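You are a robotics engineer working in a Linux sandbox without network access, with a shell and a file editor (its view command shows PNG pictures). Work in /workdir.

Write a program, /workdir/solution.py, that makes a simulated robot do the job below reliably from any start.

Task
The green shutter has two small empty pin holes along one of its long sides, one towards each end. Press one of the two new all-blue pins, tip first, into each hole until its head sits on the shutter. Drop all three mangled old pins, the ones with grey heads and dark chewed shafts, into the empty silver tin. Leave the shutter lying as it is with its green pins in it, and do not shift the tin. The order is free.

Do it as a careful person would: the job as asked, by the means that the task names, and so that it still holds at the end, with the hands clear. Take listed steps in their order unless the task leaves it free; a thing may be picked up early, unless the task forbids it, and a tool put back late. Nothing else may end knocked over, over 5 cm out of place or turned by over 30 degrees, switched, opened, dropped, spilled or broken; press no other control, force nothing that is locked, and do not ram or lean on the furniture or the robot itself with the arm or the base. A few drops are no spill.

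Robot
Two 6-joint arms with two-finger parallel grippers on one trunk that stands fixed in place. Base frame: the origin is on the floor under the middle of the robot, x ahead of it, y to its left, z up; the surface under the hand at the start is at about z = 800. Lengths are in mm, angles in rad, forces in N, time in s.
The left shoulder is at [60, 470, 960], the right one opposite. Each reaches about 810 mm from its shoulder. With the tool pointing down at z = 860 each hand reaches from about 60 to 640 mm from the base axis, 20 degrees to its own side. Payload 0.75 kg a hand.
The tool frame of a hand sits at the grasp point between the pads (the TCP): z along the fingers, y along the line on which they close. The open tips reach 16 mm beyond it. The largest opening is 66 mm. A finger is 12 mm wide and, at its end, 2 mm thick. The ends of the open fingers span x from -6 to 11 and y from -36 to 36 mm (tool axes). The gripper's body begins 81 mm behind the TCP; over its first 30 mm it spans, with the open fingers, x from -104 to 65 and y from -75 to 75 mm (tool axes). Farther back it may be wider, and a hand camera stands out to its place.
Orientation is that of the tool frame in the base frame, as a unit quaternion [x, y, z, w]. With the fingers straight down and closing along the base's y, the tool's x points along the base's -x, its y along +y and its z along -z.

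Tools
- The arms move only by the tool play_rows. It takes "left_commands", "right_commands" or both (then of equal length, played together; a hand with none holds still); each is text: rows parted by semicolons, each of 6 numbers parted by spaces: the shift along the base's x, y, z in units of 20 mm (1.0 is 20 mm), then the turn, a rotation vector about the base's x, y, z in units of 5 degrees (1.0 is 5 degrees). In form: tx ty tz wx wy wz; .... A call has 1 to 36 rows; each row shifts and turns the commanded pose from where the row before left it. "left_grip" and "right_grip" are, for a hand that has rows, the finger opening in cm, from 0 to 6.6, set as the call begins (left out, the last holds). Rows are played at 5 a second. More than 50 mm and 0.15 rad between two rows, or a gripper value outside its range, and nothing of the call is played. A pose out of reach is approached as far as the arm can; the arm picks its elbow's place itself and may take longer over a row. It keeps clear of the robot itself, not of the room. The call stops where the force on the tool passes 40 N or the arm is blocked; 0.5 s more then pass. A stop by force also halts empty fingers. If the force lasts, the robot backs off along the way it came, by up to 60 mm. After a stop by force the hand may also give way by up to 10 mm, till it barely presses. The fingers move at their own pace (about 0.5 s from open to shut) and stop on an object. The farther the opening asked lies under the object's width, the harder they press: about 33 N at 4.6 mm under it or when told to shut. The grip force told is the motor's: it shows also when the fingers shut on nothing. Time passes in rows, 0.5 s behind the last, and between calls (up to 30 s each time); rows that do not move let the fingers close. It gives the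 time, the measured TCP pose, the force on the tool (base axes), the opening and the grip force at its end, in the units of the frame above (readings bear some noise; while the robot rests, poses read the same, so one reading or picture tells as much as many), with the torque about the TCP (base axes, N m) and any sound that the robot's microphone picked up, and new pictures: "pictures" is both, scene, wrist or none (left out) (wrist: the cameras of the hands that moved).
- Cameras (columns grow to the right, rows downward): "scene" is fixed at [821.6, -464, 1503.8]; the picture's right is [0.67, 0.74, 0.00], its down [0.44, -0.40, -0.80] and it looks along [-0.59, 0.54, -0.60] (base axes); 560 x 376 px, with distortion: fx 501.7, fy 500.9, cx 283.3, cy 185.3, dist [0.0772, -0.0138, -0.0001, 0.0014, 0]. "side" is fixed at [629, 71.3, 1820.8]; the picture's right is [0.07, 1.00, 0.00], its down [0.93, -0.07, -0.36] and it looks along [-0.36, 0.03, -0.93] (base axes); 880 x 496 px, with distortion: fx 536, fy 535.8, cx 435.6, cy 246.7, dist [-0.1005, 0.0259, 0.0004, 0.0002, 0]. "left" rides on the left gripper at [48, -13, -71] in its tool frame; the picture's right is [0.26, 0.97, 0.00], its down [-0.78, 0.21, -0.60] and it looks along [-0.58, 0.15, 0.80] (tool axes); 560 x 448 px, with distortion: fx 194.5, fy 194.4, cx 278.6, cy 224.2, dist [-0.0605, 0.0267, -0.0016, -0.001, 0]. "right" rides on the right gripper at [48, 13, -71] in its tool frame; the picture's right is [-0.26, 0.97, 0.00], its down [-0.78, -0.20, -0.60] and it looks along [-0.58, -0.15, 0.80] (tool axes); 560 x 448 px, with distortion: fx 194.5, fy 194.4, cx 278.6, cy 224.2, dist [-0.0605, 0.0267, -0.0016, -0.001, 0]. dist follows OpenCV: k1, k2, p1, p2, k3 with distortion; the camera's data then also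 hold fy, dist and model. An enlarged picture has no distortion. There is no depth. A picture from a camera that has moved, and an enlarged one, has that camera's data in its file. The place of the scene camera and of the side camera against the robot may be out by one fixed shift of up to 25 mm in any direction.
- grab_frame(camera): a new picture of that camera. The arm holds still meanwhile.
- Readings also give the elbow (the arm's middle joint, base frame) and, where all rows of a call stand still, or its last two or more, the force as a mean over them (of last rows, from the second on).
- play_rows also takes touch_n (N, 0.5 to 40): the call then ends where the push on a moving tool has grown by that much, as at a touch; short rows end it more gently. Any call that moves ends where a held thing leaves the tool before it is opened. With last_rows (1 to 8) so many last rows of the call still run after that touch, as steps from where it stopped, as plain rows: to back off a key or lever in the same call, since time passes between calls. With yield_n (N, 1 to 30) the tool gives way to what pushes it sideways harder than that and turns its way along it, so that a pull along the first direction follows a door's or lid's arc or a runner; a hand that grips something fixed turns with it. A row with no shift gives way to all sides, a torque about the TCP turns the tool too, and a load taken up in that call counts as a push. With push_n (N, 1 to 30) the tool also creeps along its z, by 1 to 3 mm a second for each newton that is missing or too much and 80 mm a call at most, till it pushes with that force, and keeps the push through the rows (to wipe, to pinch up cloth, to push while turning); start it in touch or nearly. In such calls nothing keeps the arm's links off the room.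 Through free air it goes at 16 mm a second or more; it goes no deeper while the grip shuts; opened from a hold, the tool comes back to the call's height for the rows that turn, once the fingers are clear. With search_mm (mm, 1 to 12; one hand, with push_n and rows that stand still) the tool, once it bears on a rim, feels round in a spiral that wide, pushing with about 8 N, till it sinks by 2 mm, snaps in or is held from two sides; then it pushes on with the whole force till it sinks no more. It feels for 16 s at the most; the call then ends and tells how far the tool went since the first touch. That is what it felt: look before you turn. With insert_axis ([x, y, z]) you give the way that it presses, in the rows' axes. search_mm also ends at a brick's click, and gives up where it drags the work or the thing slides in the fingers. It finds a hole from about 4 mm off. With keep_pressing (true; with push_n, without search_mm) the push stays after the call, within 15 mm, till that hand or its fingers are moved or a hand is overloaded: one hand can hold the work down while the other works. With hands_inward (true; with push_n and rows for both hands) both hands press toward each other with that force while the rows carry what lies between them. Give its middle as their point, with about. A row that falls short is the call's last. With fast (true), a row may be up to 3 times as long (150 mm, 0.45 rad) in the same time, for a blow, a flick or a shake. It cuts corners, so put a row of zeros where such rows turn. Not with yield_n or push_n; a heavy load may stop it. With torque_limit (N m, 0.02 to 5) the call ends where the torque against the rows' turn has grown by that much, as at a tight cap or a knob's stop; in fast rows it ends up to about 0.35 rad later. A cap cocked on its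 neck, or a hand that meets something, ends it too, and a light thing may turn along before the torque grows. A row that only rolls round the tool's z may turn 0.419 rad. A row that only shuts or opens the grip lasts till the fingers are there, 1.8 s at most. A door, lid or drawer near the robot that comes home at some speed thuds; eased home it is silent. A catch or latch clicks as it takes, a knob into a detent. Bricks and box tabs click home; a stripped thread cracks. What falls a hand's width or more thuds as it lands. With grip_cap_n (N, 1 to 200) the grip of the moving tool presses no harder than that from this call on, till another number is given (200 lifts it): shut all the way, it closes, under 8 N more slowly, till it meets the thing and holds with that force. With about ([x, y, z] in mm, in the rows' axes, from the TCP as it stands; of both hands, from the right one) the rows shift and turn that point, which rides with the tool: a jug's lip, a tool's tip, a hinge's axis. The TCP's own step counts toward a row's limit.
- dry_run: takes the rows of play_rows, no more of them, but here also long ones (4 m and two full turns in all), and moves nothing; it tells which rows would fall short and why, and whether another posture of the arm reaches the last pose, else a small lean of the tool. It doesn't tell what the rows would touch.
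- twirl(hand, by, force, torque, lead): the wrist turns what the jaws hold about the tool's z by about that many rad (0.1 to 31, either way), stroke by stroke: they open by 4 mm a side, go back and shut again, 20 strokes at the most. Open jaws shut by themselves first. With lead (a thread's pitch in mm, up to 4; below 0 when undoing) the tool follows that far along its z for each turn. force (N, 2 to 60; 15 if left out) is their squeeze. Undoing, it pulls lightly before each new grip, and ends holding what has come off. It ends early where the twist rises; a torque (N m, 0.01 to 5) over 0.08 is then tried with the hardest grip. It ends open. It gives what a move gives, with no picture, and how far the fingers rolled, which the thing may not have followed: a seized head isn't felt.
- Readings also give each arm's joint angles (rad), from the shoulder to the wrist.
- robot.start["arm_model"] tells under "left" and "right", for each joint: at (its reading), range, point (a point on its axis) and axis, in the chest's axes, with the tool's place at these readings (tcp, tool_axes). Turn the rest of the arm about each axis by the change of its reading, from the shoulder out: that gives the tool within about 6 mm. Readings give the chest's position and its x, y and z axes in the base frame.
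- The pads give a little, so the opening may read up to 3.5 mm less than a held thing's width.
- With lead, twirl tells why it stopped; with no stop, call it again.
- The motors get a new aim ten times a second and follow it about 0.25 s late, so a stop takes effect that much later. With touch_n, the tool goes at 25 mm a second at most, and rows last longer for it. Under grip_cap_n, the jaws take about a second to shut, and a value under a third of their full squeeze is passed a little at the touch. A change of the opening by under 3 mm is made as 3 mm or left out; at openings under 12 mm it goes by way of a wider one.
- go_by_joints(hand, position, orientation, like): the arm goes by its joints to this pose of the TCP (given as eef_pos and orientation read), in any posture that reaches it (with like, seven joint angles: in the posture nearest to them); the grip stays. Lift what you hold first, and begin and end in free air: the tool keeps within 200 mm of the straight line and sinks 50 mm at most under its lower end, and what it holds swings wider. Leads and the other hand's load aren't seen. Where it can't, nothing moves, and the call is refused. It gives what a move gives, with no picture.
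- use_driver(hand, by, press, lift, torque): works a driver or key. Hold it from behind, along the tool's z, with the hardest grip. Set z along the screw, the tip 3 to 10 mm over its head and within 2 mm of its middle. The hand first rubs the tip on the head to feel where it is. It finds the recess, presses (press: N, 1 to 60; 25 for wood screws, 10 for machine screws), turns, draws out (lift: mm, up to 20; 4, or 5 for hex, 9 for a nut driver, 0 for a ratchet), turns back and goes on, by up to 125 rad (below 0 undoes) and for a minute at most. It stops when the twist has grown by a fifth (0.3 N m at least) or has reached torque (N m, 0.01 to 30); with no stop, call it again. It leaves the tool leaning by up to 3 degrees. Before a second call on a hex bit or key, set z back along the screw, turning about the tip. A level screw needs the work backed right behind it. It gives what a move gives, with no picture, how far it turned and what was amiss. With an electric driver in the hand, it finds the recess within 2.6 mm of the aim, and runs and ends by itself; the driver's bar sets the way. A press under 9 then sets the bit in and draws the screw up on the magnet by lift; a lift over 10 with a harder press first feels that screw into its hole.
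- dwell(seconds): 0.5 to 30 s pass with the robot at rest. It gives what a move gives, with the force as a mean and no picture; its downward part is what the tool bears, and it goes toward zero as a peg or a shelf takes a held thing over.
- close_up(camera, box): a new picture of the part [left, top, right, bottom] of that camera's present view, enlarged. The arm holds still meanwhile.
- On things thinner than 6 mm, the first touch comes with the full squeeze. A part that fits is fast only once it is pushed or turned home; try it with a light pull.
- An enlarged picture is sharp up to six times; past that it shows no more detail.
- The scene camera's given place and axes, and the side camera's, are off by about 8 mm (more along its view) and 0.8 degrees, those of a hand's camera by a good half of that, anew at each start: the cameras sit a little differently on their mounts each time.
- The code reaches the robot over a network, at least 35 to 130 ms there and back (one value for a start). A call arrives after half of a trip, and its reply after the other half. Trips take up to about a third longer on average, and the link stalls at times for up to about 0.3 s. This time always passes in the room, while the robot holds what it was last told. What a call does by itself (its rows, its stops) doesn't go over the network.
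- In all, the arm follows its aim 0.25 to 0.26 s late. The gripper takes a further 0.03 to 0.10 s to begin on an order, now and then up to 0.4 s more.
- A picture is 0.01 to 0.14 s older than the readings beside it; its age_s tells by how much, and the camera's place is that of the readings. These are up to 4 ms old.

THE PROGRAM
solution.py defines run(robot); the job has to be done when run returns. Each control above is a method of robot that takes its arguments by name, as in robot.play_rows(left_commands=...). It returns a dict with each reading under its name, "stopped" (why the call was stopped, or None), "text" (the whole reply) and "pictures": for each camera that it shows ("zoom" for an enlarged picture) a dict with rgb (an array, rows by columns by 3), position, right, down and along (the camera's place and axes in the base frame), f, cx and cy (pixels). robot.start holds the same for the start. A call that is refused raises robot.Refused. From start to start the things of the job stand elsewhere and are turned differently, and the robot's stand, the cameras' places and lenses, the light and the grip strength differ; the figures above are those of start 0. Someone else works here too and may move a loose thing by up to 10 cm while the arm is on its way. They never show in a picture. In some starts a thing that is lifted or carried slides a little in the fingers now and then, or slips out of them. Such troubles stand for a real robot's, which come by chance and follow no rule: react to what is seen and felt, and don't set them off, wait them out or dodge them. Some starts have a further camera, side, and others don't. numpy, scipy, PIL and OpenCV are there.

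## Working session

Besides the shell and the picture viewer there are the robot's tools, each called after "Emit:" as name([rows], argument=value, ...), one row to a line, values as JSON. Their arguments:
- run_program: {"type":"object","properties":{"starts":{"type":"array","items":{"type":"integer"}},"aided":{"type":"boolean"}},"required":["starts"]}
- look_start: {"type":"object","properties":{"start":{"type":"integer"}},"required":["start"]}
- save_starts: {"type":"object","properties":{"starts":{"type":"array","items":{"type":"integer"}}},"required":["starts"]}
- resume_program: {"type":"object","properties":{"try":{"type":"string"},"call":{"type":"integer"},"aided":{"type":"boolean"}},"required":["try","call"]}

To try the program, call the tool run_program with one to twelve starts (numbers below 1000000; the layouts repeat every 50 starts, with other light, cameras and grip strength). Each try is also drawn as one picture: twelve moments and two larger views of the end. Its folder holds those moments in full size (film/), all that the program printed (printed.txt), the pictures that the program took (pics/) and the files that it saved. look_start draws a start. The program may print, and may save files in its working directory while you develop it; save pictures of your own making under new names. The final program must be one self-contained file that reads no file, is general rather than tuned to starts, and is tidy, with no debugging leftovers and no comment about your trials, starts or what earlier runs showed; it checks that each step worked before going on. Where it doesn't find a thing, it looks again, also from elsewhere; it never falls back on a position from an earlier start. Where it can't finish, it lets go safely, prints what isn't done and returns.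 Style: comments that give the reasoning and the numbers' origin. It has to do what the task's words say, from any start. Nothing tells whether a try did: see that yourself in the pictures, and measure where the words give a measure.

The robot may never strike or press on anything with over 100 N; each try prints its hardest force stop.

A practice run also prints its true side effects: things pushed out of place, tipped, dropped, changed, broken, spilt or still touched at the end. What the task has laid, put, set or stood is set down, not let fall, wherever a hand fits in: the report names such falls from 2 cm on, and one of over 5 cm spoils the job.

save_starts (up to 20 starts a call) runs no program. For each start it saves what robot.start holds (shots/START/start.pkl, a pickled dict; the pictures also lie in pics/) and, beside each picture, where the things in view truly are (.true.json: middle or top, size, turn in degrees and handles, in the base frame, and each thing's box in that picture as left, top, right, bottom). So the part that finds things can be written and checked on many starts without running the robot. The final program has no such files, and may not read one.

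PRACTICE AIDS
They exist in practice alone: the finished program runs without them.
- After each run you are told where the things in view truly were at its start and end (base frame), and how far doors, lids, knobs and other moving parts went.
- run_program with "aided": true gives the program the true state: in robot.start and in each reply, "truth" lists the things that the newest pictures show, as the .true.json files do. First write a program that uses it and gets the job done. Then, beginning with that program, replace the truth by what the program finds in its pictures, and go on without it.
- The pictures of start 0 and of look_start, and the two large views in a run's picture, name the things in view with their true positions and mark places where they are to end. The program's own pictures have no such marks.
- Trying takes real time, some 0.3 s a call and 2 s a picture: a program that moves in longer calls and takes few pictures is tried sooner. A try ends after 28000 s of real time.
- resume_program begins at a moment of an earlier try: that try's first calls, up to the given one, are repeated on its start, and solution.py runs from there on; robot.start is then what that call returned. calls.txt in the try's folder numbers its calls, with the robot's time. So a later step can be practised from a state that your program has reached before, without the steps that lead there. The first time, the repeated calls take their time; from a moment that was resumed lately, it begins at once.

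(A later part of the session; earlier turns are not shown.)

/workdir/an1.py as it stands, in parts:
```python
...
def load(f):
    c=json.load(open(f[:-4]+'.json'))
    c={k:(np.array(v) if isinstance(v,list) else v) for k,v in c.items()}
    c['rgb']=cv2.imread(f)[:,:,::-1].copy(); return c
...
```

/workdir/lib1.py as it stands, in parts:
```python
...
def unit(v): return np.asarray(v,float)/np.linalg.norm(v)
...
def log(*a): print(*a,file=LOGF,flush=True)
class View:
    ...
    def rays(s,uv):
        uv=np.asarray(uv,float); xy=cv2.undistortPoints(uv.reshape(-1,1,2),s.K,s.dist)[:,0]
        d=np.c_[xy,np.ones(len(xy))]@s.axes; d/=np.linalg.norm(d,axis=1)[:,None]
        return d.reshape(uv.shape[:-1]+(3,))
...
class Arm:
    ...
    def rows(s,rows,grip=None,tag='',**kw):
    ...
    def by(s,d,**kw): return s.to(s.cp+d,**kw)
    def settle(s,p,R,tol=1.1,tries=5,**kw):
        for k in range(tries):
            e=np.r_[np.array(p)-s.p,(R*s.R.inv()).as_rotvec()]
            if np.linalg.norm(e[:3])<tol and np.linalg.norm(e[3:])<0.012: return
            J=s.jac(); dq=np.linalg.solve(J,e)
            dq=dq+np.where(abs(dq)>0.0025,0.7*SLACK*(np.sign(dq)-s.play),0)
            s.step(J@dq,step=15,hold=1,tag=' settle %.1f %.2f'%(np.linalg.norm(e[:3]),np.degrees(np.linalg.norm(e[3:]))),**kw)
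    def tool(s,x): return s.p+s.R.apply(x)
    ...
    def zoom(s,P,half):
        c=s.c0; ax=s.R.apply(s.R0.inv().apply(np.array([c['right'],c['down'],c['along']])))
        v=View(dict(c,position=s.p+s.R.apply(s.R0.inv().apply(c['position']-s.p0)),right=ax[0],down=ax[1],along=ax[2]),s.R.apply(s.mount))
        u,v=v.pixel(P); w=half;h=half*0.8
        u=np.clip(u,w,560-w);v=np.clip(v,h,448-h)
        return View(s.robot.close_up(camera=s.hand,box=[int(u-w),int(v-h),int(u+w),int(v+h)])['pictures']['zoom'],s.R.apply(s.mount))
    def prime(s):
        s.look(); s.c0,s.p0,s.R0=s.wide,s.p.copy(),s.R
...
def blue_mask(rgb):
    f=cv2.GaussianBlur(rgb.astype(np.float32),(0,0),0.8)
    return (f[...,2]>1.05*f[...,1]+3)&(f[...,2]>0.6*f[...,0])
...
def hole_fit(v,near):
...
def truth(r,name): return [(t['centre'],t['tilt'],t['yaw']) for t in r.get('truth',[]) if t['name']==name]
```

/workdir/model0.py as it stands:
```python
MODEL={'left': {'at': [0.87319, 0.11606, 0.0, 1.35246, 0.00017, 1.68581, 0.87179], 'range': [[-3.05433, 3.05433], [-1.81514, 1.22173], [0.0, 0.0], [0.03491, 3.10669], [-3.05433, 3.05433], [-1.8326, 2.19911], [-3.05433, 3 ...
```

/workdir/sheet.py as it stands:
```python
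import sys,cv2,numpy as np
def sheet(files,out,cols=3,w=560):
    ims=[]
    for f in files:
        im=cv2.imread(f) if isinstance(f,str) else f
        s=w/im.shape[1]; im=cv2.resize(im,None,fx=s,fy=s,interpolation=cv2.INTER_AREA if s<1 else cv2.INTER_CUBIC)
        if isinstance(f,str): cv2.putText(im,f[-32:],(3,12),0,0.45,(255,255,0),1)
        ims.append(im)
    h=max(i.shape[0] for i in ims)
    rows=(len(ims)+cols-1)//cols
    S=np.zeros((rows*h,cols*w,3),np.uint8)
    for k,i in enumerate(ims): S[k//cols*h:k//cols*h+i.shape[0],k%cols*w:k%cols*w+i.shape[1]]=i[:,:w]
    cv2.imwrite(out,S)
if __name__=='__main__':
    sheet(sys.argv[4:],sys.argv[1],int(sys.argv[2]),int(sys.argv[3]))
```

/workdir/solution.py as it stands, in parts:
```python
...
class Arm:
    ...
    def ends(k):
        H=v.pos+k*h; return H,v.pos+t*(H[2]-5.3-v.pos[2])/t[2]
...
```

View /workdir/view/a.png

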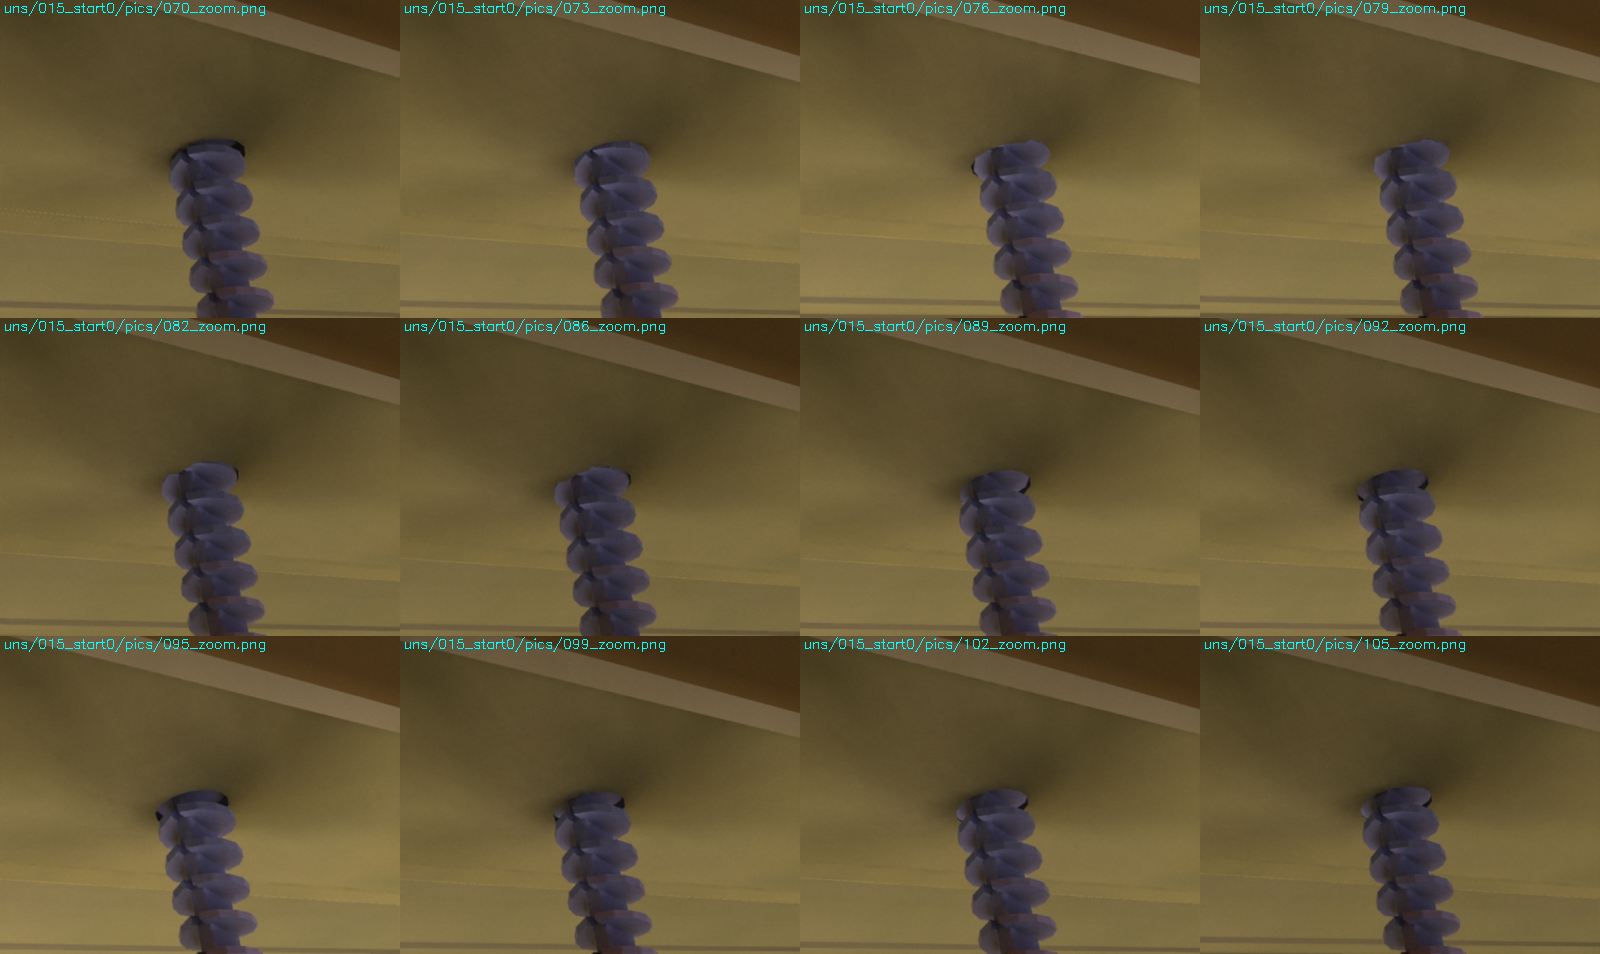

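```bash
cd /workdir && cat > exp.py <<'EOF'
def st(a,tag):
    r=a.robot.grab_frame(camera=a.hand); t=truth(r,'new shutter pin'); log('   ',tag,t[:1]); return t[0]
PAD=np.array([0,0,10.])
def held(a,v,al,L=None):
    ys,xs=np.nonzero(ni.binary_opening(blue_mask(v.rgb))); D=a.R.inv().apply(v.rays(np.c_[xs,ys].astype(float))); c=a.R.inv().apply(v.pos-a.p)
    def f(al):
        d=np.array([np.cos(al),0,np.sin(al)]); n=np.cross(d,[0,1,0]); P=c+D*((PAD-c)@n/(D@n))[:,None]-PAD
        s=P@d; y=P[:,1]; e=np.percentile(s,99.8); k=(s>e-20)&(s<e-3); l=np.polyfit(s[k],y[k],1)
        return e+1.5,np.polyval(l,e),unit(d+[0,l[0],0])
    if L is not None: al=op.brentq(lambda x:f(x)[0]-L,0.1,1.3)
    e,y,d=f(al); return PAD+e*np.array([np.cos(al),0,np.sin(al)])+[0,y,0],d,e,al
def run(robot):
    r=robot.dwell(seconds=0.5); robot.start.update(r)
    a=Arm(robot,'right',MODEL['right']); a.mount=np.array([-2.5,-2.7,2.8]); a.prime()
    hole=np.array([434.7,-497.3,889.4]); n=Z; al=np.radians(39); L=None; tip=PAD+42*np.array([np.cos(al),0,np.sin(al)])
    a.by([0,0,25]); out=open('res.txt','w'); th=np.radians(20)
    for e in (0,1,-1,1.5,-1.5,2,-2,0):
        tip,d,L,al=held(a,a.zoom(a.tool(tip*0.85),60),al,L); log('held',tip,d*57,L,np.degrees(al))
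        h=unit(a.R.apply(Z)*[1,1,0]); y=np.cross(Z,h)
        R0=Rot.from_rotvec(np.cross(a.R.apply(d),-n))*a.R; R=Rot.from_rotvec(y*th)*R0
        for z in (16,8):
            a.settle(hole+n*z-h*3.5+y*e-R.apply(tip),R,tries=3)
            if z>10: hole,n=hole_fit(a.zoom(hole,46),hole); log('hole',hole,n*57.3)
        def rel():
            w=a.tool(tip)-hole; return np.array([w@h,w@y,w@n])
        lag=(a.cp-a.p)[2]; a.by([0,0,-(rel()[2]-1.4)-lag-6-4],step=2,hold=1); r1=rel(); a.zoom(hole,46)
        a.by(h*(-r1[0]+4)-Z*3,step=1,hold=1); r2=rel(); a.zoom(hole,46)
        piv=a.R.apply(tip)
        N=8; a.rows([np.r_[-h*3/N-Z*6/N,-y*th/N]]*N+[np.zeros(6)],about=[float(x) for x in piv]); a.cp=a.cp+piv-Rot.from_rotvec(-y*th).apply(piv)
        r3=rel(); a.zoom(hole,46)
        a.by(-Z*6,step=2,hold=1); r4=rel(); s=st(a,'end')
        print(e,'al %.1f'%np.degrees(al),r1,r2,r3,r4,s,a.F,file=out,flush=True)
        a.by(Z*(25-r4[2]+(a.p-a.cp)[2]+6),step=4,hold=1)
    print(a.robot.grab_frame(camera='side')['truth'][0],file=out,flush=True)
EOF
cat lib1.py model0.py exp.py > solution.py
```

```text
(no output)
```

Emit:
resume_program(try="runs/009_start0", call=36, aided=true)

```text
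start 0: the program ran to its end; ended at 184 s after 133 calls; force stops 0; side effects: new pin is still touched; picture: runs/016_start0/film.png
truly, at the start (base frame, mm): green shutter middle [600.0, 50.0, 876.0], turned 0.0 degrees; mangled pin middle [311.0, -56.0, 806.0], turned 0.0 degrees; scrap tin middle [306.0, 81.0, 837.0], turned -126.0 degrees; mangled pin middle [309.0, 284.0, 806.0], turned 0.0 degrees; mangled pin middle [310.0, -156.0, 806.0], turned 1.0 degrees; new shutter pin middle [310.0, -344.0, 807.0], turned 1.0 degrees; new shutter pin middle [310.0, 444.0, 807.0], turned -179.0 degrees
truly, at the end (base frame, mm): green shutter middle [594.0, 49.0, 876.0], turned -1.0 degrees; mangled pin middle [311.0, -56.0, 806.0], turned 0.0 degrees; scrap tin middle [306.0, 81.0, 837.0], turned -126.0 degrees; mangled pin middle [309.0, 284.0, 806.0], turned 0.0 degrees; mangled pin middle [310.0, -156.0, 806.0], turned 1.0 degrees; new shutter pin middle [419.0, -492.0, 947.0], turned -40.0 degrees; pine batten middle [600.0, -450.0, 832.0], turned -90.0 degrees; new shutter pin middle [310.0, 444.0, 807.0], turned -179.0 degrees
```

```bash
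cd /workdir && cat runs/016_start0/res.txt; grep -E "^h" runs/016_start0/log.txt;  python3 sheet.py view/a.png 5 320 $(ls runs/016_start0/pics/*zoom.png | head -25)
```

```text
0 al 39.0 [-0.6 -0.2 -3.1] [ 1.5 -1.2 -3.7] [ 5.6 -1.8 -9. ] [ 5.5 -2.1 -9.9] ([438.0, -493.0, 916.0], 9, -22.0) [-5.3  0.9 24.2]
1 al 47.2 [ 0.9 -0.5 -2.8] [ 4.1 -1.1 -5.3] [11.2 -2.7 -3.6] [11.9 -3.1 -4.5] ([428.0, -487.0, 923.0], 31, -25.0) [ 2.5  8.5 26. ]
-1 al 21.6 [ 1.2 -6.2 -4.4] [ 3.1 -6.3 -6.1] [ 5.5 -7.3 -3.4] [ 6.  -7.7 -6.3] ([428.0, -496.0, 925.0], 22, -22.0) [ 3.6  7.5 27. ]
1.5 al 39.6 [ -5.1  -0.1 -10.7] [  2.    2.9 -15.8] [  8.3  -0.2 -12.1] [ 10.5  -0.5 -13.8] ([428.0, -488.0, 919.0], 44, -30.0) [ 5.2  4.5 18.2]
-1.5 al 45.0 [-4.3  0.7 -9.3] [  1.5   2.3 -15.5] [  2.9  -2.  -17.3] [  5.2  -1.9 -18.9] ([424.0, -492.0, 914.0], 55, -33.0) [ 4.3  0.  12.1]
2 al 47.9 [ -2.3   1.9 -10.6] [  2.3   3.7 -14.8] [  2.6  -0.1 -19. ] [  2.8   2.3 -23.7] ([421.0, -491.0, 910.0], 60, -35.0) [ 0.4 -0.3 10. ]
-2 al 48.2 [ -3.1  -3.  -10.8] [  1.5  -2.5 -14.2] [  0.9  -2.7 -20.5] [  2.   -2.8 -23.2] ([424.0, -495.0, 910.0], 63, -37.0) [ 1.6  0.2 10.4]
0 al 51.9 [ -1.9  -2.9 -11.2] [  2.3  -1.1 -15. ] [  2.3  -3.1 -24.4] [  2.9  -2.2 -26.2] ([423.0, -492.0, 907.0], 68, -39.0) [ 1.7 -1.8  6.9]
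{'name': 'green shutter', 'centre': [594.0, 49.0, 876.0], 'size': [375.0, 1435.0, 25.0], 'yaw': -1.0, 'tilt': 0, 'foot_top_z': [864.0, 889.0]}
held [34.  -0.2 37.5] [44.3 -2.4 35.8] 43.76082458993992 39.0
hole [ 435.5 -495.5  889.4] [-0.7  0.4 57.3]
held [29.7 -0.8 42.1] [38.7 -1.4 41.8] 43.76082458995418 47.186455987459794
hole [ 425.3 -492.7  889.1] [-0.8  0.3 57.3]
held [40.7 -0.7 26.1] [53. -2. 21.] 43.76082458995418 21.62978130526261
hole [ 422.3 -495.7  889.9] [-0.7  0.6 57.3]
held [33.7 -2.9 37.9] [43.8 -4.7 36.2] 43.76082458995417 39.554240425639485
hole [ 423.7 -494.1  889.3] [-1.   0.4 57.3]
held [30.9 -3.8 41. ] [40.  -6.4 40.1] 43.760824589954176 45.04874652988843
hole [ 422.8 -493.6  889. ] [-0.9  0.4 57.3]
held [29.4 -4.7 42.5] [37.9 -8.1 41.8] 43.76082458995417 47.864540944893555
hole [ 423.2 -493.4  889.3] [-0.6  0.7 57.3]
held [29.2 -3.7 42.6] [37.7 -7.  42.2] 43.76082458995415 48.19706132478314
hole [ 422.9 -493.3  888.7] [-0.8  0.3 57.3]
held [27.  -5.1 44.5] [34.9 -6.5 44.6] 43.760824589954154 51.941794074337075
hole [ 423.  -493.2  888.6] [-0.7  0.1 57.3]
```

View /workdir/view/a.png

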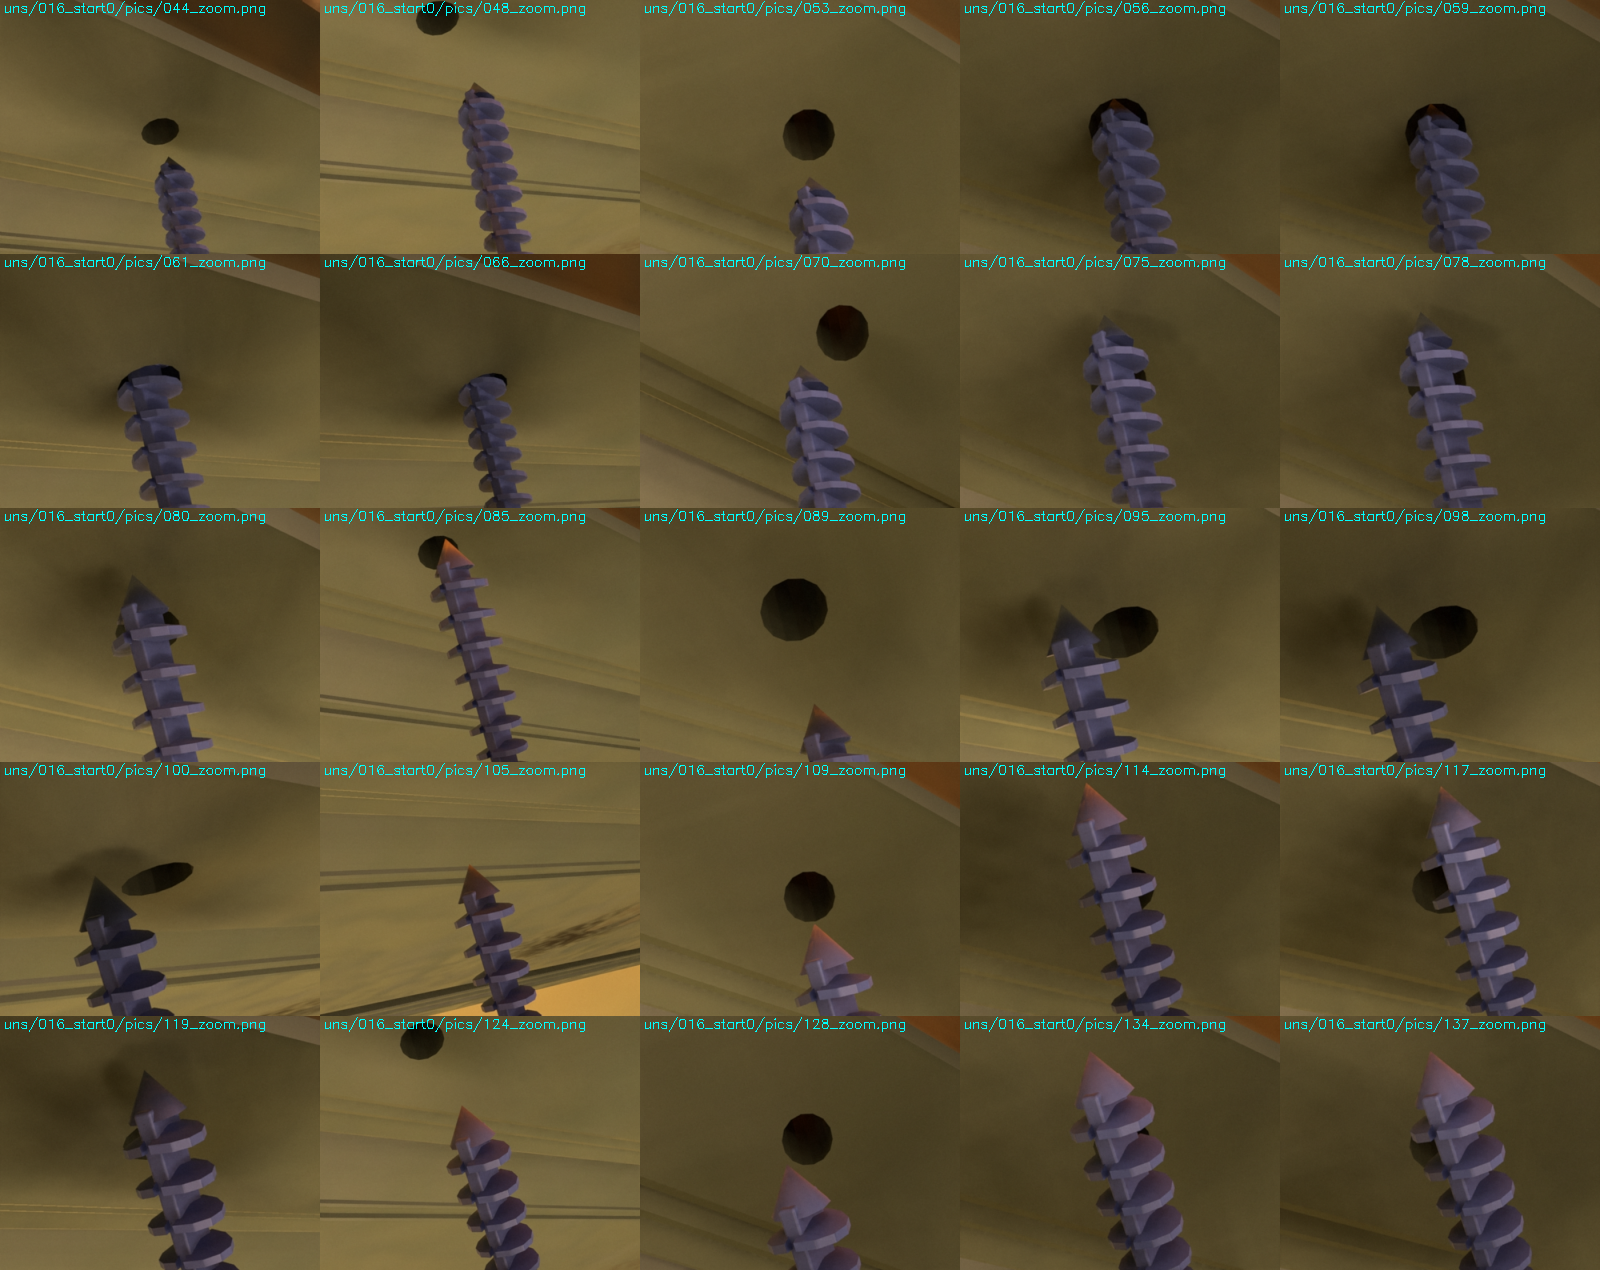

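```bash
cd /workdir && cat > an4.py <<'EOF'
import numpy as np,cv2,glob,sys,os
from an1 import load
from sheet import sheet
os.chdir('/tmp'); sys.path.insert(0,'/workdir')
from lib1 import *
os.chdir('/workdir')
def pin_tip(v):
    """returns apex pixel, unit direction in the picture, px per mm"""
    m=ni.binary_opening(blue_mask(v.rgb)); lab,n=ni.label(ni.binary_dilation(m,iterations=4))
    m&=lab==np.argmax(np.bincount(lab[m])); uv=np.argwhere(m)[:,::-1].astype(float)
    c=uv.mean(0); e=np.linalg.svd(uv-c,full_matrices=False)[2][0]; e*=-np.sign(e[1]); k=v.f/108
    for _ in range(2):
        q=np.array([-e[1],e[0]]); s=(uv-c)@e; y=(uv-c)@q; end=np.percentile(s,99.7)
        at=end-k*np.arange(5,16,1.); lo,hi=np.array([np.percentile(y[abs(s-x)<2.4*k],[0.5,99.5]) for x in at if (abs(s-x)<k/2).any()]).T; at=at[:len(lo)]
        sl,ic=np.polyfit(at,(lo+hi)/2,1); c=c+q*(ic+sl*end)+e*end; e=unit(e+q*sl); w=np.median(hi-lo)
    q=np.array([-e[1],e[0]])
    S,Y=np.meshgrid(np.arange(-3,6,0.1),np.arange(-5,5.01,0.1),indexing='ij')
    P=c+k*(S[...,None]*e+Y[...,None]*q); im=cv2.remap(cv2.GaussianBlur(v.rgb.astype(np.float32),(0,0),1),P.astype(np.float32),None,cv2.INTER_LINEAR)
    best=(0,)
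    G=np.stack([cv2.Sobel(im,-1,0,1),cv2.Sobel(im,-1,1,0)])
    t=np.arange(0.3,2.0,0.1); s0,y0=np.meshgrid(np.arange(-0.5,4,0.05),np.arange(-0.8,0.81,0.1),indexing='ij')
    for ha in np.radians([30,34,38,42,46]):
        sc=1
        for sg in (-1,1):
            g=G[0]*np.sin(ha)+G[1]*sg*np.cos(ha)
            ss=(s0[...,None]-t*np.cos(ha)+3)*10; yy=(y0[...,None]+sg*t*np.sin(ha)+5)*10
            val=np.stack([ni.map_coordinates(g[...,ch],[ss,yy],order=1) for ch in range(3)],-1)
            sc=sc*np.median(np.linalg.norm(val,axis=-1),-1)
        i=np.unravel_index(sc.argmax(),sc.shape)
        if sc[i]>best[0]: best=(sc[i],s0[i],y0[i],np.degrees(ha))
    return c+k*(best[1]*e+best[2]*q),e,w,best,c
if __name__=='__main__':
  fs=['runs/009_start0/pics/031_zoom.png','runs/009_start0/pics/041_zoom.png']+sorted(glob.glob('runs/014_start0/pics/*zoom.png'))[1:]+['runs/016_start0/pics/%03d_zoom.png'%i for i in (44,48,53,70,75,80,85,95,105,114,124)]
  ims=[]
  for f in fs:
    v=View(load(f)); p,e,w,b,c=pin_tip(v); print(f[-25:],'%.1f'%(v.f*8.4/w),np.round(b,2))
    k=v.f/108; r=int(6*k); x,y=p.astype(int); im=cv2.copyMakeBorder(v.rgb[:,:,::-1],r,r,r,r,0)[y:y+2*r,x:x+2*r]; im=cv2.resize(cv2.convertScaleAbs(im,alpha=1.6),(240,240),interpolation=cv2.INTER_CUBIC)
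    cv2.circle(im,tuple(((p-[x,y]+r+0.5)*120/r).astype(int)),2,(0,0,255),-1); ims.append(im)
  sheet(ims,'view/a.png',6,240)
EOF
python3 an4.py
```

```text
_start0/pics/031_zoom.png 98.1 [5934.2    2.7   -0.    38. ]
_start0/pics/041_zoom.png 97.1 [31274.2     2.2    -0.     42. ]
_start0/pics/074_zoom.png 95.3 [2528.4    0.9    0.7   46. ]
_start0/pics/077_zoom.png 95.2 [2908.9    1.9   -0.1   46. ]
_start0/pics/080_zoom.png 95.4 [73960.3     1.9     0.2    42. ]
_start0/pics/084_zoom.png 93.4 [7426.6    1.1   -0.    46. ]
_start0/pics/087_zoom.png 93.5 [5730.1    1.1   -0.    46. ]
_start0/pics/090_zoom.png 95.1 [34416.2     1.9    -0.     46. ]
_start0/pics/093_zoom.png 95.4 [20888.3     1.8     0.4    46. ]
_start0/pics/097_zoom.png 95.0 [19916.8     1.7     0.5    46. ]
_start0/pics/100_zoom.png 95.6 [33868.3     1.8     0.2    46. ]
_start0/pics/103_zoom.png 95.1 [49764.      1.9    -0.     46. ]
_start0/pics/106_zoom.png 95.5 [18125.6     2.1    -0.     42. ]
_start0/pics/044_zoom.png 96.8 [31846.3     2.1    -0.     42. ]
_start0/pics/048_zoom.png 97.1 [22437.3     2.4    -0.     42. ]
_start0/pics/053_zoom.png 105.5 [5989.8   -0.5    0.1   30. ]
_start0/pics/070_zoom.png 92.8 [4070.2    2.3   -0.1   38. ]
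_start0/pics/075_zoom.png 88.7 [2204.1   -0.2   -0.7   30. ]
_start0/pics/080_zoom.png 92.5 [503.5   3.4  -0.6  46. ]
_start0/pics/085_zoom.png 94.3 [4043.6    4.    -0.2   46. ]
_start0/pics/095_zoom.png 89.3 [586.2   1.4   0.8  30. ]
_start0/pics/105_zoom.png 94.6 [2188.6   -0.1    0.8   46. ]
_start0/pics/114_zoom.png 89.0 [2552.8    3.3   -0.1   30. ]
_start0/pics/124_zoom.png 85.0 [552.7   4.    0.4  38. ]
```

View /workdir/view/a.png

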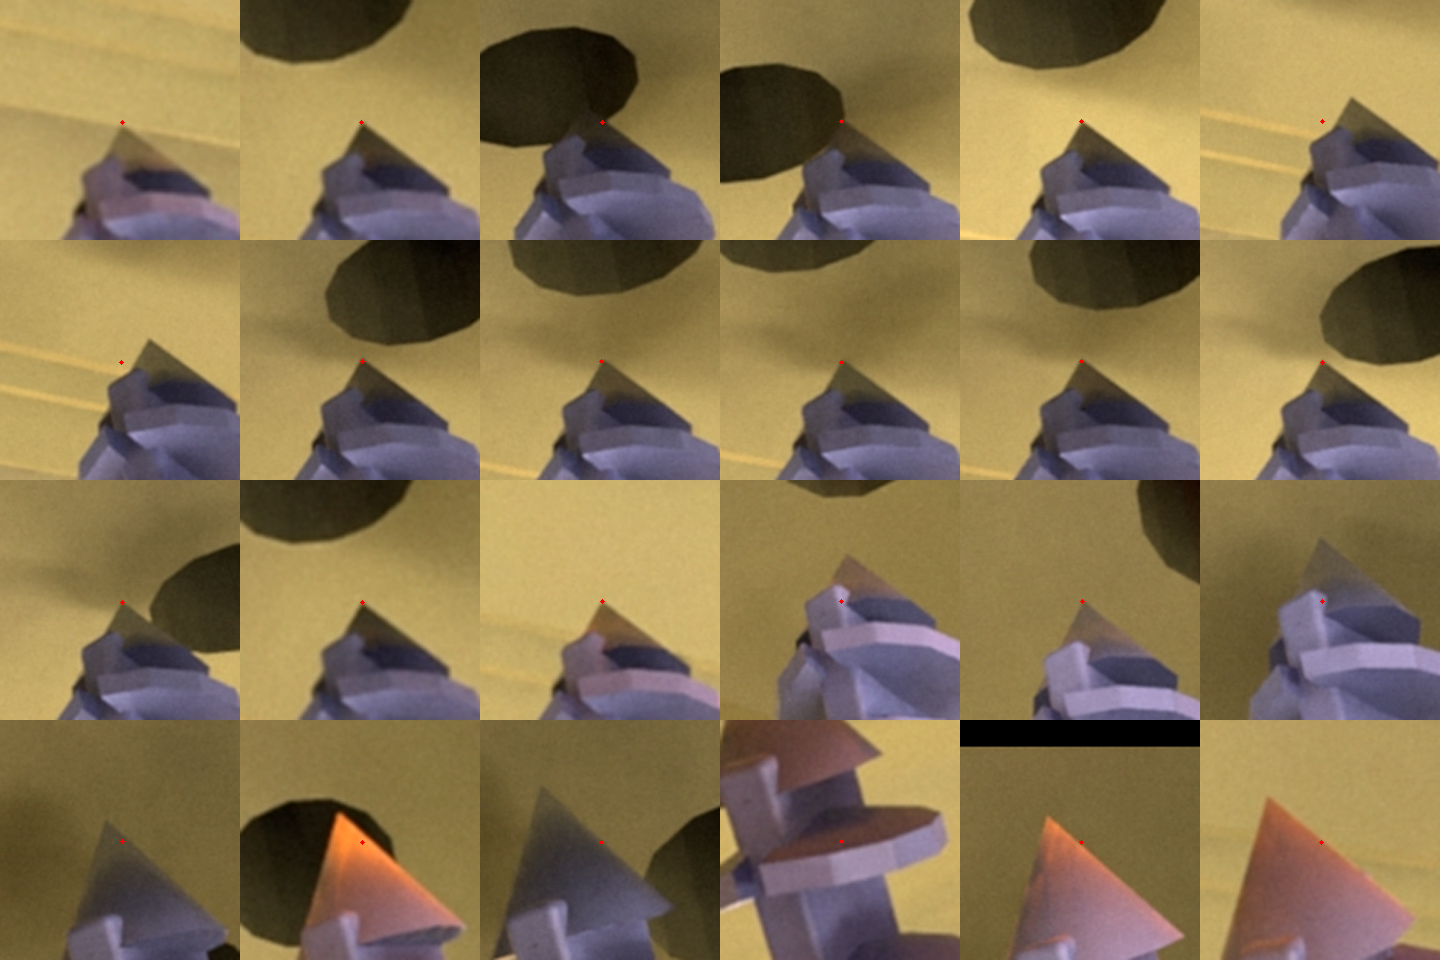

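```bash
cd /workdir && mkdir -p src && cat > src/p1.py <<'EOF'
"""Drop the three old pins into the tin and press the two new ones into the shutter.

Everything is found with the hand cameras. The arms' readings are off by millimetres and
degrees, so each thing is measured again from close by, in the posture that will work on
it, and by its known size; heights are felt. Lengths are in mm, angles in rad.
"""
from dataclasses import dataclass

import cv2
import numpy as np
from scipy import ndimage, optimize
from scipy.spatial.transform import Rotation

X, Y, Z = np.eye(3)
DEG = np.pi / 180

# Sizes of the things of the job.
TABLE = 800.0
SHUTTER_TOP = TABLE + 89        # 25 thick, on battens of 64
HOLE_RADIUS = 4.2
HOLE_TO_EDGE = 20.0
HOLE_SPACING = 1090.0
TIN_TOP = TABLE + 74
TIN_INNER, TIN_OUTER = 42.0, 53.0   # radii of the rim
PIN_LENGTH = 76.0
PIN_RADIUS, HEAD_RADIUS, HEAD_HEIGHT = 3.8, 9.0, 4.5
PIN_SLOPE = 4 * DEG             # a lying pin rests on its head's rim and on its tip

# The hand, in tool axes.
FINGERTIP = np.array([0, 0, 16.0])
PAD = np.array([0, 0, 10.0])    # where a pin that was taken off a flat top crosses the pads


class Setback(Exception):
    """A step did not work; the hand is free to try again."""


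# ---------------------------------------------------------------- geometry

def unit(v):
    return np.asarray(v, float) / np.linalg.norm(v)


def level(v):
    """The horizontal part of a vector."""
    return np.asarray(v, float) * [1, 1, 0]


def compass(angle):
    return np.array([np.cos(angle), np.sin(angle), 0])


def bearing(v):
    return np.arctan2(v[1], v[0])


def turn(vector):
    return cv2.Rodrigues(np.asarray(vector, float))[0]


def rotvec(matrix):
    return Rotation.from_matrix(matrix).as_rotvec()


def leaning(side, lean):
    """Tool axes with the camera towards `side` and the fingers swung that way by `lean`."""
    x = np.cos(lean) * side + np.sin(lean) * Z
    z = np.sin(lean) * side - np.cos(lean) * Z
    return np.column_stack([x, np.cross(z, x), z])


class Chain:
    """Kinematics of one arm: a turning shoulder, two pitch joints and a ball wrist."""

    def __init__(self, model, chest, chest_axes):
        self.used = [j for j, (low, high) in enumerate(model["range"]) if high > low]
        self.at = np.array(model["at"])[self.used]
        self.limits = np.array(model["range"])[self.used]
        self.points = np.array(model["point"])[self.used] @ chest_axes + chest
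        self.axes = np.array([unit(model["axis"][j]) for j in self.used]) @ chest_axes
        self.tcp = np.array(model["tcp"]) @ chest_axes + chest
        self.tool = turn(rotvec((np.array(model["tool_axes"]) @ chest_axes).T))
        self.shoulder = self.points[1]

    def forward(self, q):
        """Position, axes and Jacobian of the tool."""
        R, t, joints = np.eye(3), np.zeros(3), []
        for axis, point, angle in zip(self.axes, self.points, q - self.at):
            axis, point = R @ axis, R @ point + t
            step = turn(axis * angle)
            R, t = step @ R, step @ (t - point) + point
            joints.append((axis, point))
        p = R @ self.tcp + t
        axes, points = np.transpose(joints, (1, 0, 2))
        return p, R @ self.tool, np.hstack([np.cross(axes, p - points), axes]).T

    def inverse(self, p, R, spare=0.0):
        """Joint angles, elbow up, that stay `spare` clear of limits and of the straight
        elbow and wrist; None if there are none."""
        s, e, w = self.points[[1, 2, 4]]
        a = self.axes
        goal = p + R @ self.tool.T @ (w - self.tcp) - s
        upper, fore = np.linalg.norm(e - s), np.linalg.norm(w - e)
        bend, bend_at = [(v @ v - upper ** 2 - fore ** 2) / (2 * upper * fore) for v in (goal, w - s)]
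        if not -1 < bend < np.cos(0.1 + spare):
            return None
        d = np.zeros(6)
        d[0] = a[0, 2] * (bearing(goal) - bearing(w - s))
        d[2] = np.arccos(bend) - np.arccos(bend_at)
        d[1] = np.arcsin(unit(e - s + turn(a[2] * d[2]) @ (w - e))[2]) - np.arcsin(unit(goal)[2])
        rest = (turn(a[0] * d[0]) @ turn(a[1] * d[1]) @ turn(a[2] * d[2])).T @ R @ self.tool.T
        d[4] = np.arccos(np.clip(a[3] @ rest @ a[5], -1, 1)) - self.at[4]
        before, after = np.cross(a[3], turn(a[4] * d[4]) @ a[5]), np.cross(a[3], rest @ a[5])
        d[3] = np.arctan2(np.cross(before, after) @ a[3], before @ after)
        d[5] = rotvec((turn(a[3] * d[3]) @ turn(a[4] * d[4])).T @ rest) @ a[5]
        q = (self.at + d + np.pi) % (2 * np.pi) - np.pi
        inside = np.all((q > self.limits[:, 0] + spare / 2) & (q < self.limits[:, 1] - spare / 2))
        return q if inside and q[4] > 0.1 + spare else None


class View:
    """A picture with the place of its camera."""

    def __init__(self, picture, position=None, axes=None):
        self.rgb = picture["rgb"].astype(np.float32)
        self.position = np.array(picture["position"], float) if position is None else position
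        self.axes = np.array([picture[k] for k in ("right", "down", "along")]) if axes is None else axes
        self.focal = np.array([picture["f"], picture.get("fy", picture["f"])])
        self.centre = np.array([picture["cx"], picture["cy"]])

    def pixel(self, points):
        d = (np.asarray(points) - self.position) @ self.axes.T
        return d[..., :2] / np.maximum(d[..., 2:], 1e-3) * self.focal + self.centre

    def rays(self, pixels):
        d = ((np.asarray(pixels) - self.centre) / self.focal) @ self.axes[:2] + self.axes[2]
        return d / np.linalg.norm(d, axis=-1, keepdims=True)

    def onto(self, points, origin, normal=Z):
        """Where the lines of sight to these points meet a plane."""
        d = np.asarray(points) - self.position
        return self.position + d * ((origin - self.position) @ normal / (d @ normal))[..., None]

    def sample(self, points, blur=0.7):
        """Colours at a grid of points, and which of the points are in the picture."""
        uv = self.pixel(points).astype(np.float32)
        smooth = cv2.GaussianBlur(self.rgb, (0, 0), blur)
        colours = cv2.remap(smooth, uv, None, cv2.INTER_LINEAR, borderMode=cv2.BORDER_REPLICATE)
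        return colours, np.all((uv >= 0) & (uv <= np.array(self.rgb.shape[1::-1]) - 1), axis=-1)


def grid(origin, first, second, along_first, along_second):
    return origin + along_first[:, None, None] * first + along_second[None, :, None] * second

EOF
cat > src/p3.py <<'EOF'

# ---------------------------------------------------------------- the arm

def box_points(xs, ys, zs, spacing=25):
    ticks = [np.linspace(low, high, int((high - low) / spacing) + 2) for low, high in (xs, ys, zs)]
    return np.stack(np.meshgrid(*ticks), axis=-1).reshape(-1, 3)


# The gripper's body as the robot's data give it, the camera's housing and the wrist behind.
BODY = np.vstack([box_points((-104, 65), (-75, 75), (-111, -81)),
                  box_points((30, 68), (-32, 32), (-81, -66)),
                  box_points((-45, 45), (-45, 45), (-240, -111), 45)])
# The upper halves of the fingers, at the opening that takes a pin.
KNUCKLES = box_points((-16, 20), (-36, 36), (-60, -30))


class Arm:
    """One arm with its camera. `p` and `R` are the pose as read, `aim_p` and `aim_R` as commanded."""

    def __init__(self, robot, name):
        start = robot.start
        self.robot, self.name, self.side = robot, name, 1 if name == "left" else -1
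        self.chain = Chain(start["arm_model"][name], np.array(start["chest position"]),
                           np.array(start["chest axes"]))
        self.read(start)
        self.aim_p, self.aim_R = self.p, self.R
        self.lens = start["pictures"][name]
        first = View(self.lens)
        self.eye = self.R.T @ (first.position - self.p)     # the camera in tool axes
        self.eye_axes = first.axes @ self.R
        self.calibrated = False
        self.load = np.zeros((0, 3))                        # ends of a held pin, in tool axes

    def read(self, reply):
        name = self.name
        self.p = np.array(reply[name + "_eef_pos"], float)
        self.R = Rotation.from_quat(reply[name + "_orientation"]).as_matrix()
        self.q = np.array(reply[name + "_joint angles"])[self.chain.used]
        self.force = np.array(reply.get(name + "_mean force", reply[name + "_force"]))
        self.gap = reply[name + "_finger_gap"]

    def point(self, in_tool):
        return self.p + np.asarray(in_tool, float) @ self.R.T

    def jacobian(self):
        return self.chain.forward(self.q)[2]

    def play(self, rows, grip=None, **options):
        """Play rows of (shift, rotation vector); a stop resets the command to the pose read."""
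        if grip is not None:
            options[self.name + "_grip"] = grip / 10
        for first in range(0, len(rows), 36):
            part = np.array(rows[first:first + 36])
            units = part / ([20] * 3 + [5 * DEG] * 3)
            options[self.name + "_commands"] = ";".join(" ".join(f"{v:.5f}" for v in row) for row in units)
            reply = self.robot.play_rows(**options)
            self.read(reply)
            for row in part:
                self.aim_p, self.aim_R = self.aim_p + row[:3], turn(row[3:]) @ self.aim_R
            log(self.name[0], "t%.1f n%d" % (reply["clock"], len(part)), "is", self.p, "lag", self.aim_p - self.p, rotvec(self.aim_R @ self.R.T) / DEG, "F", self.force, "gap", self.gap, (reply["stopped"] or "")[:120], reply.get("heard", ""))  #D
            if reply["stopped"]:
                self.aim_p, self.aim_R = self.p, self.R
                break
        return reply

    def step(self, shift, rotation=(0, 0, 0), pace=20, **options):
        """A straight move at `pace` mm a row, and a row of rest to come to a stand."""
        count = int(max(np.linalg.norm(shift) / pace, np.linalg.norm(rotation) / 0.1)) + 1
        return self.play([np.r_[shift, rotation] / count] * count + [np.zeros(6)], **options)

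    def grip(self, opening):
        self.play([np.zeros(6)] * 4, grip=opening)

    def settle(self, p, R, within=2.0, tries=4):
        """Bring the reading to a pose; the command has to lead it by the joints' friction."""
        for _ in range(tries):
            shift, rotation = p - self.p, rotvec(R @ self.R.T)
            if np.linalg.norm(shift) < within and np.linalg.norm(rotation) < 1.5 * DEG:
                return
            self.step(shift, rotation, pace=12)

    def look(self, box):
        picture = self.robot.close_up(camera=self.name, box=[int(v) for v in box])["pictures"]["zoom"]
        view = View(picture, position=self.point(self.eye))
        keep(self, view)  #D
        return view

    def look_at(self, point, radius):
        """An enlarged picture of a ball round a point; six times is as sharp as it gets."""
        rows, columns = self.lens["rgb"].shape[:2]
        wide = View(self.lens, self.point(self.eye), self.eye_axes @ self.R.T)
        uv = wide.pixel(point + radius * np.vstack([wide.axes, -wide.axes]))
        half = np.clip(np.max(np.ptp(uv, axis=0) / [columns, rows]) / 2, 1 / 12, 1 / 2) * np.array([columns, rows])
        middle = np.clip((uv.min(axis=0) + uv.max(axis=0)) / 2, half, [columns, rows] - half)
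        return self.look(np.r_[middle - half, middle + half])

    def outline(self, p, R):
        return p + np.vstack([BODY, KNUCKLES, FINGERTIP, self.load]) @ R.T

    def travel(self, p, R, room, margin=25):
        """Go to a pose through free air, `margin` above all that is known to stand there.

        The tool turns as it would if the joints went evenly from posture to posture, which
        keeps the wrist off its limits. The way is straight in plan where the arm can do that.
        """
        start, goal = self.chain.inverse(self.aim_p, self.aim_R), self.chain.inverse(p, R)
        if goal is None:
            raise Setback("out of reach")
        start = self.q if start is None else start
        shares = np.linspace(0, 1, 25)
        swing = [self.chain.forward(start + s * (goal - start))[:2] for s in shares]
        straight = [(self.aim_p + s * (p - self.aim_p), axes) for s, (_, axes) in zip(shares, swing)]
        for way in (straight, swing):
            need = np.array([max(0, margin - room.clearance(self.outline(*pose))) for pose in way])
            # Rise before an obstacle and sink only after the last one.
            need = ndimage.maximum_filter1d(need, 3)
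            lift = np.minimum(np.maximum.accumulate(need), np.maximum.accumulate(need[::-1])[::-1])
            way = [(place + up * Z, axes) for (place, axes), up in zip(way, lift)]
            postures = [self.chain.inverse(*pose) for pose in way[1:]]
            if all(q is not None for q in postures) and np.abs(np.diff(postures, axis=0)).max() < 1:
                break
        else:
            raise Setback("no way there")
        way = [(self.aim_p, self.aim_R)] + way + [(p, R)]
        places, axes = np.array([pose[0] for pose in way]), [pose[1] for pose in way]
        turns = [rotvec(b @ a.T) for a, b in zip(axes, axes[1:])]
        # At most 30 mm and 0.11 rad a row; the rows are shorter at both ends.
        cost = np.maximum(np.linalg.norm(np.diff(places, axis=0), axis=1) / 20, np.linalg.norm(turns, axis=1) / 0.075)
        marks = np.r_[0, np.cumsum(cost + 1e-6)]
        s = np.linspace(0, 1, int(marks[-1]) + 3)
        at = np.interp((3 * s ** 2 - 2 * s ** 3) * marks[-1], marks, np.arange(len(way)))
        poses = []
        for x in at:
            k = min(int(x), len(turns) - 1)
            poses.append((places[k] + (x - k) * (places[k + 1] - places[k]), turn((x - k) * turns[k]) @ axes[k]))
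        rows = [np.r_[b[0] - a[0], rotvec(b[1] @ a[1].T)] for a, b in zip(poses, poses[1:])]
        stopped = self.play(rows + [np.zeros(6)])["stopped"]
        if stopped:
            raise Setback("stopped on the way")

EOF
cat > src/dev.py <<'EOF'

import pickle
np.set_printoptions(precision=1, suppress=True, linewidth=220)
LOGF = open("log.txt", "w")
KEPT = []
def log(*a): print(*a, file=LOGF, flush=True)
def keep(arm, view):
    KEPT.append(dict(name=arm.name, p=arm.p, R=arm.R, gap=arm.gap, eye=arm.eye, position=view.position, axes=view.axes, focal=view.focal, centre=view.centre))
    log("   pic", len(KEPT) - 1)
    pickle.dump(KEPT, open("views.pkl", "wb"))
def true(arm, name=None):
    t = arm.robot.grab_frame(camera=arm.name).get("truth", [])
    return [(x["name"][:7], x.get("centre"), x.get("tilt"), x.get("yaw")) for x in t if name is None or name in x["name"]]
EOF
cat > exp.py <<'EOF'
class Room:
    def clearance(self, points): return (points[:,2]-np.where(points[:,0]>380,890,878)).min()
def run(robot):
    room=Room(); arms=[Arm(robot,n) for n in ('left','right')]
    for a in arms: a.travel(np.array([280,a.side*560,1080.]),leaning(-X,0),room)
    for a in arms:
        for x,y,z,l in ((420,560,1060,-10),(320,520,1060,-5),(320,140,1060,-5)):
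            a.travel(np.array([x,a.side*y,z*1.]),leaning(-X,l*DEG),room)
            a.look([0,0,310,248]); a.look([250,0,560,248])
        a.travel(np.array([280,a.side*560,1080.]),leaning(-X,0),room)
EOF
cat src/p1.py src/p3.py src/dev.py exp.py > solution.py
cat > t1.py <<'EOF'
import pickle,numpy as np
exec(open('src/p1.py').read())
s=pickle.load(open('shots/0/start.pkl','rb')); rng=np.random.default_rng(0)
for h in ('left','right'):
    c=Chain(s['arm_model'][h],np.array(s['chest position']),np.array(s['chest axes'])); e=[]
    for k in range(300):
        q=rng.uniform([-1.2,-.3,.6,-2.8,.3,-2.8],[1.2,1,2.4,2.8,2,2.8]); p,R,J=c.forward(q); r=c.inverse(p,R)
        e.append(9 if r is None else abs(r-q).max())
    print(np.percentile(e,[50,90,99,100]), np.linalg.norm(c.points[2]-c.points[1]),np.linalg.norm(c.points[4]-c.points[2]))
EOF
python3 t1.py
```

```text
[0.00049269 0.00109001 0.0018029  0.0023911 ] 305.85112391488764 300.05781109646193
[0.00041351 0.00068186 0.00110963 0.00116872] 305.88942446577005 299.9882331025669
```

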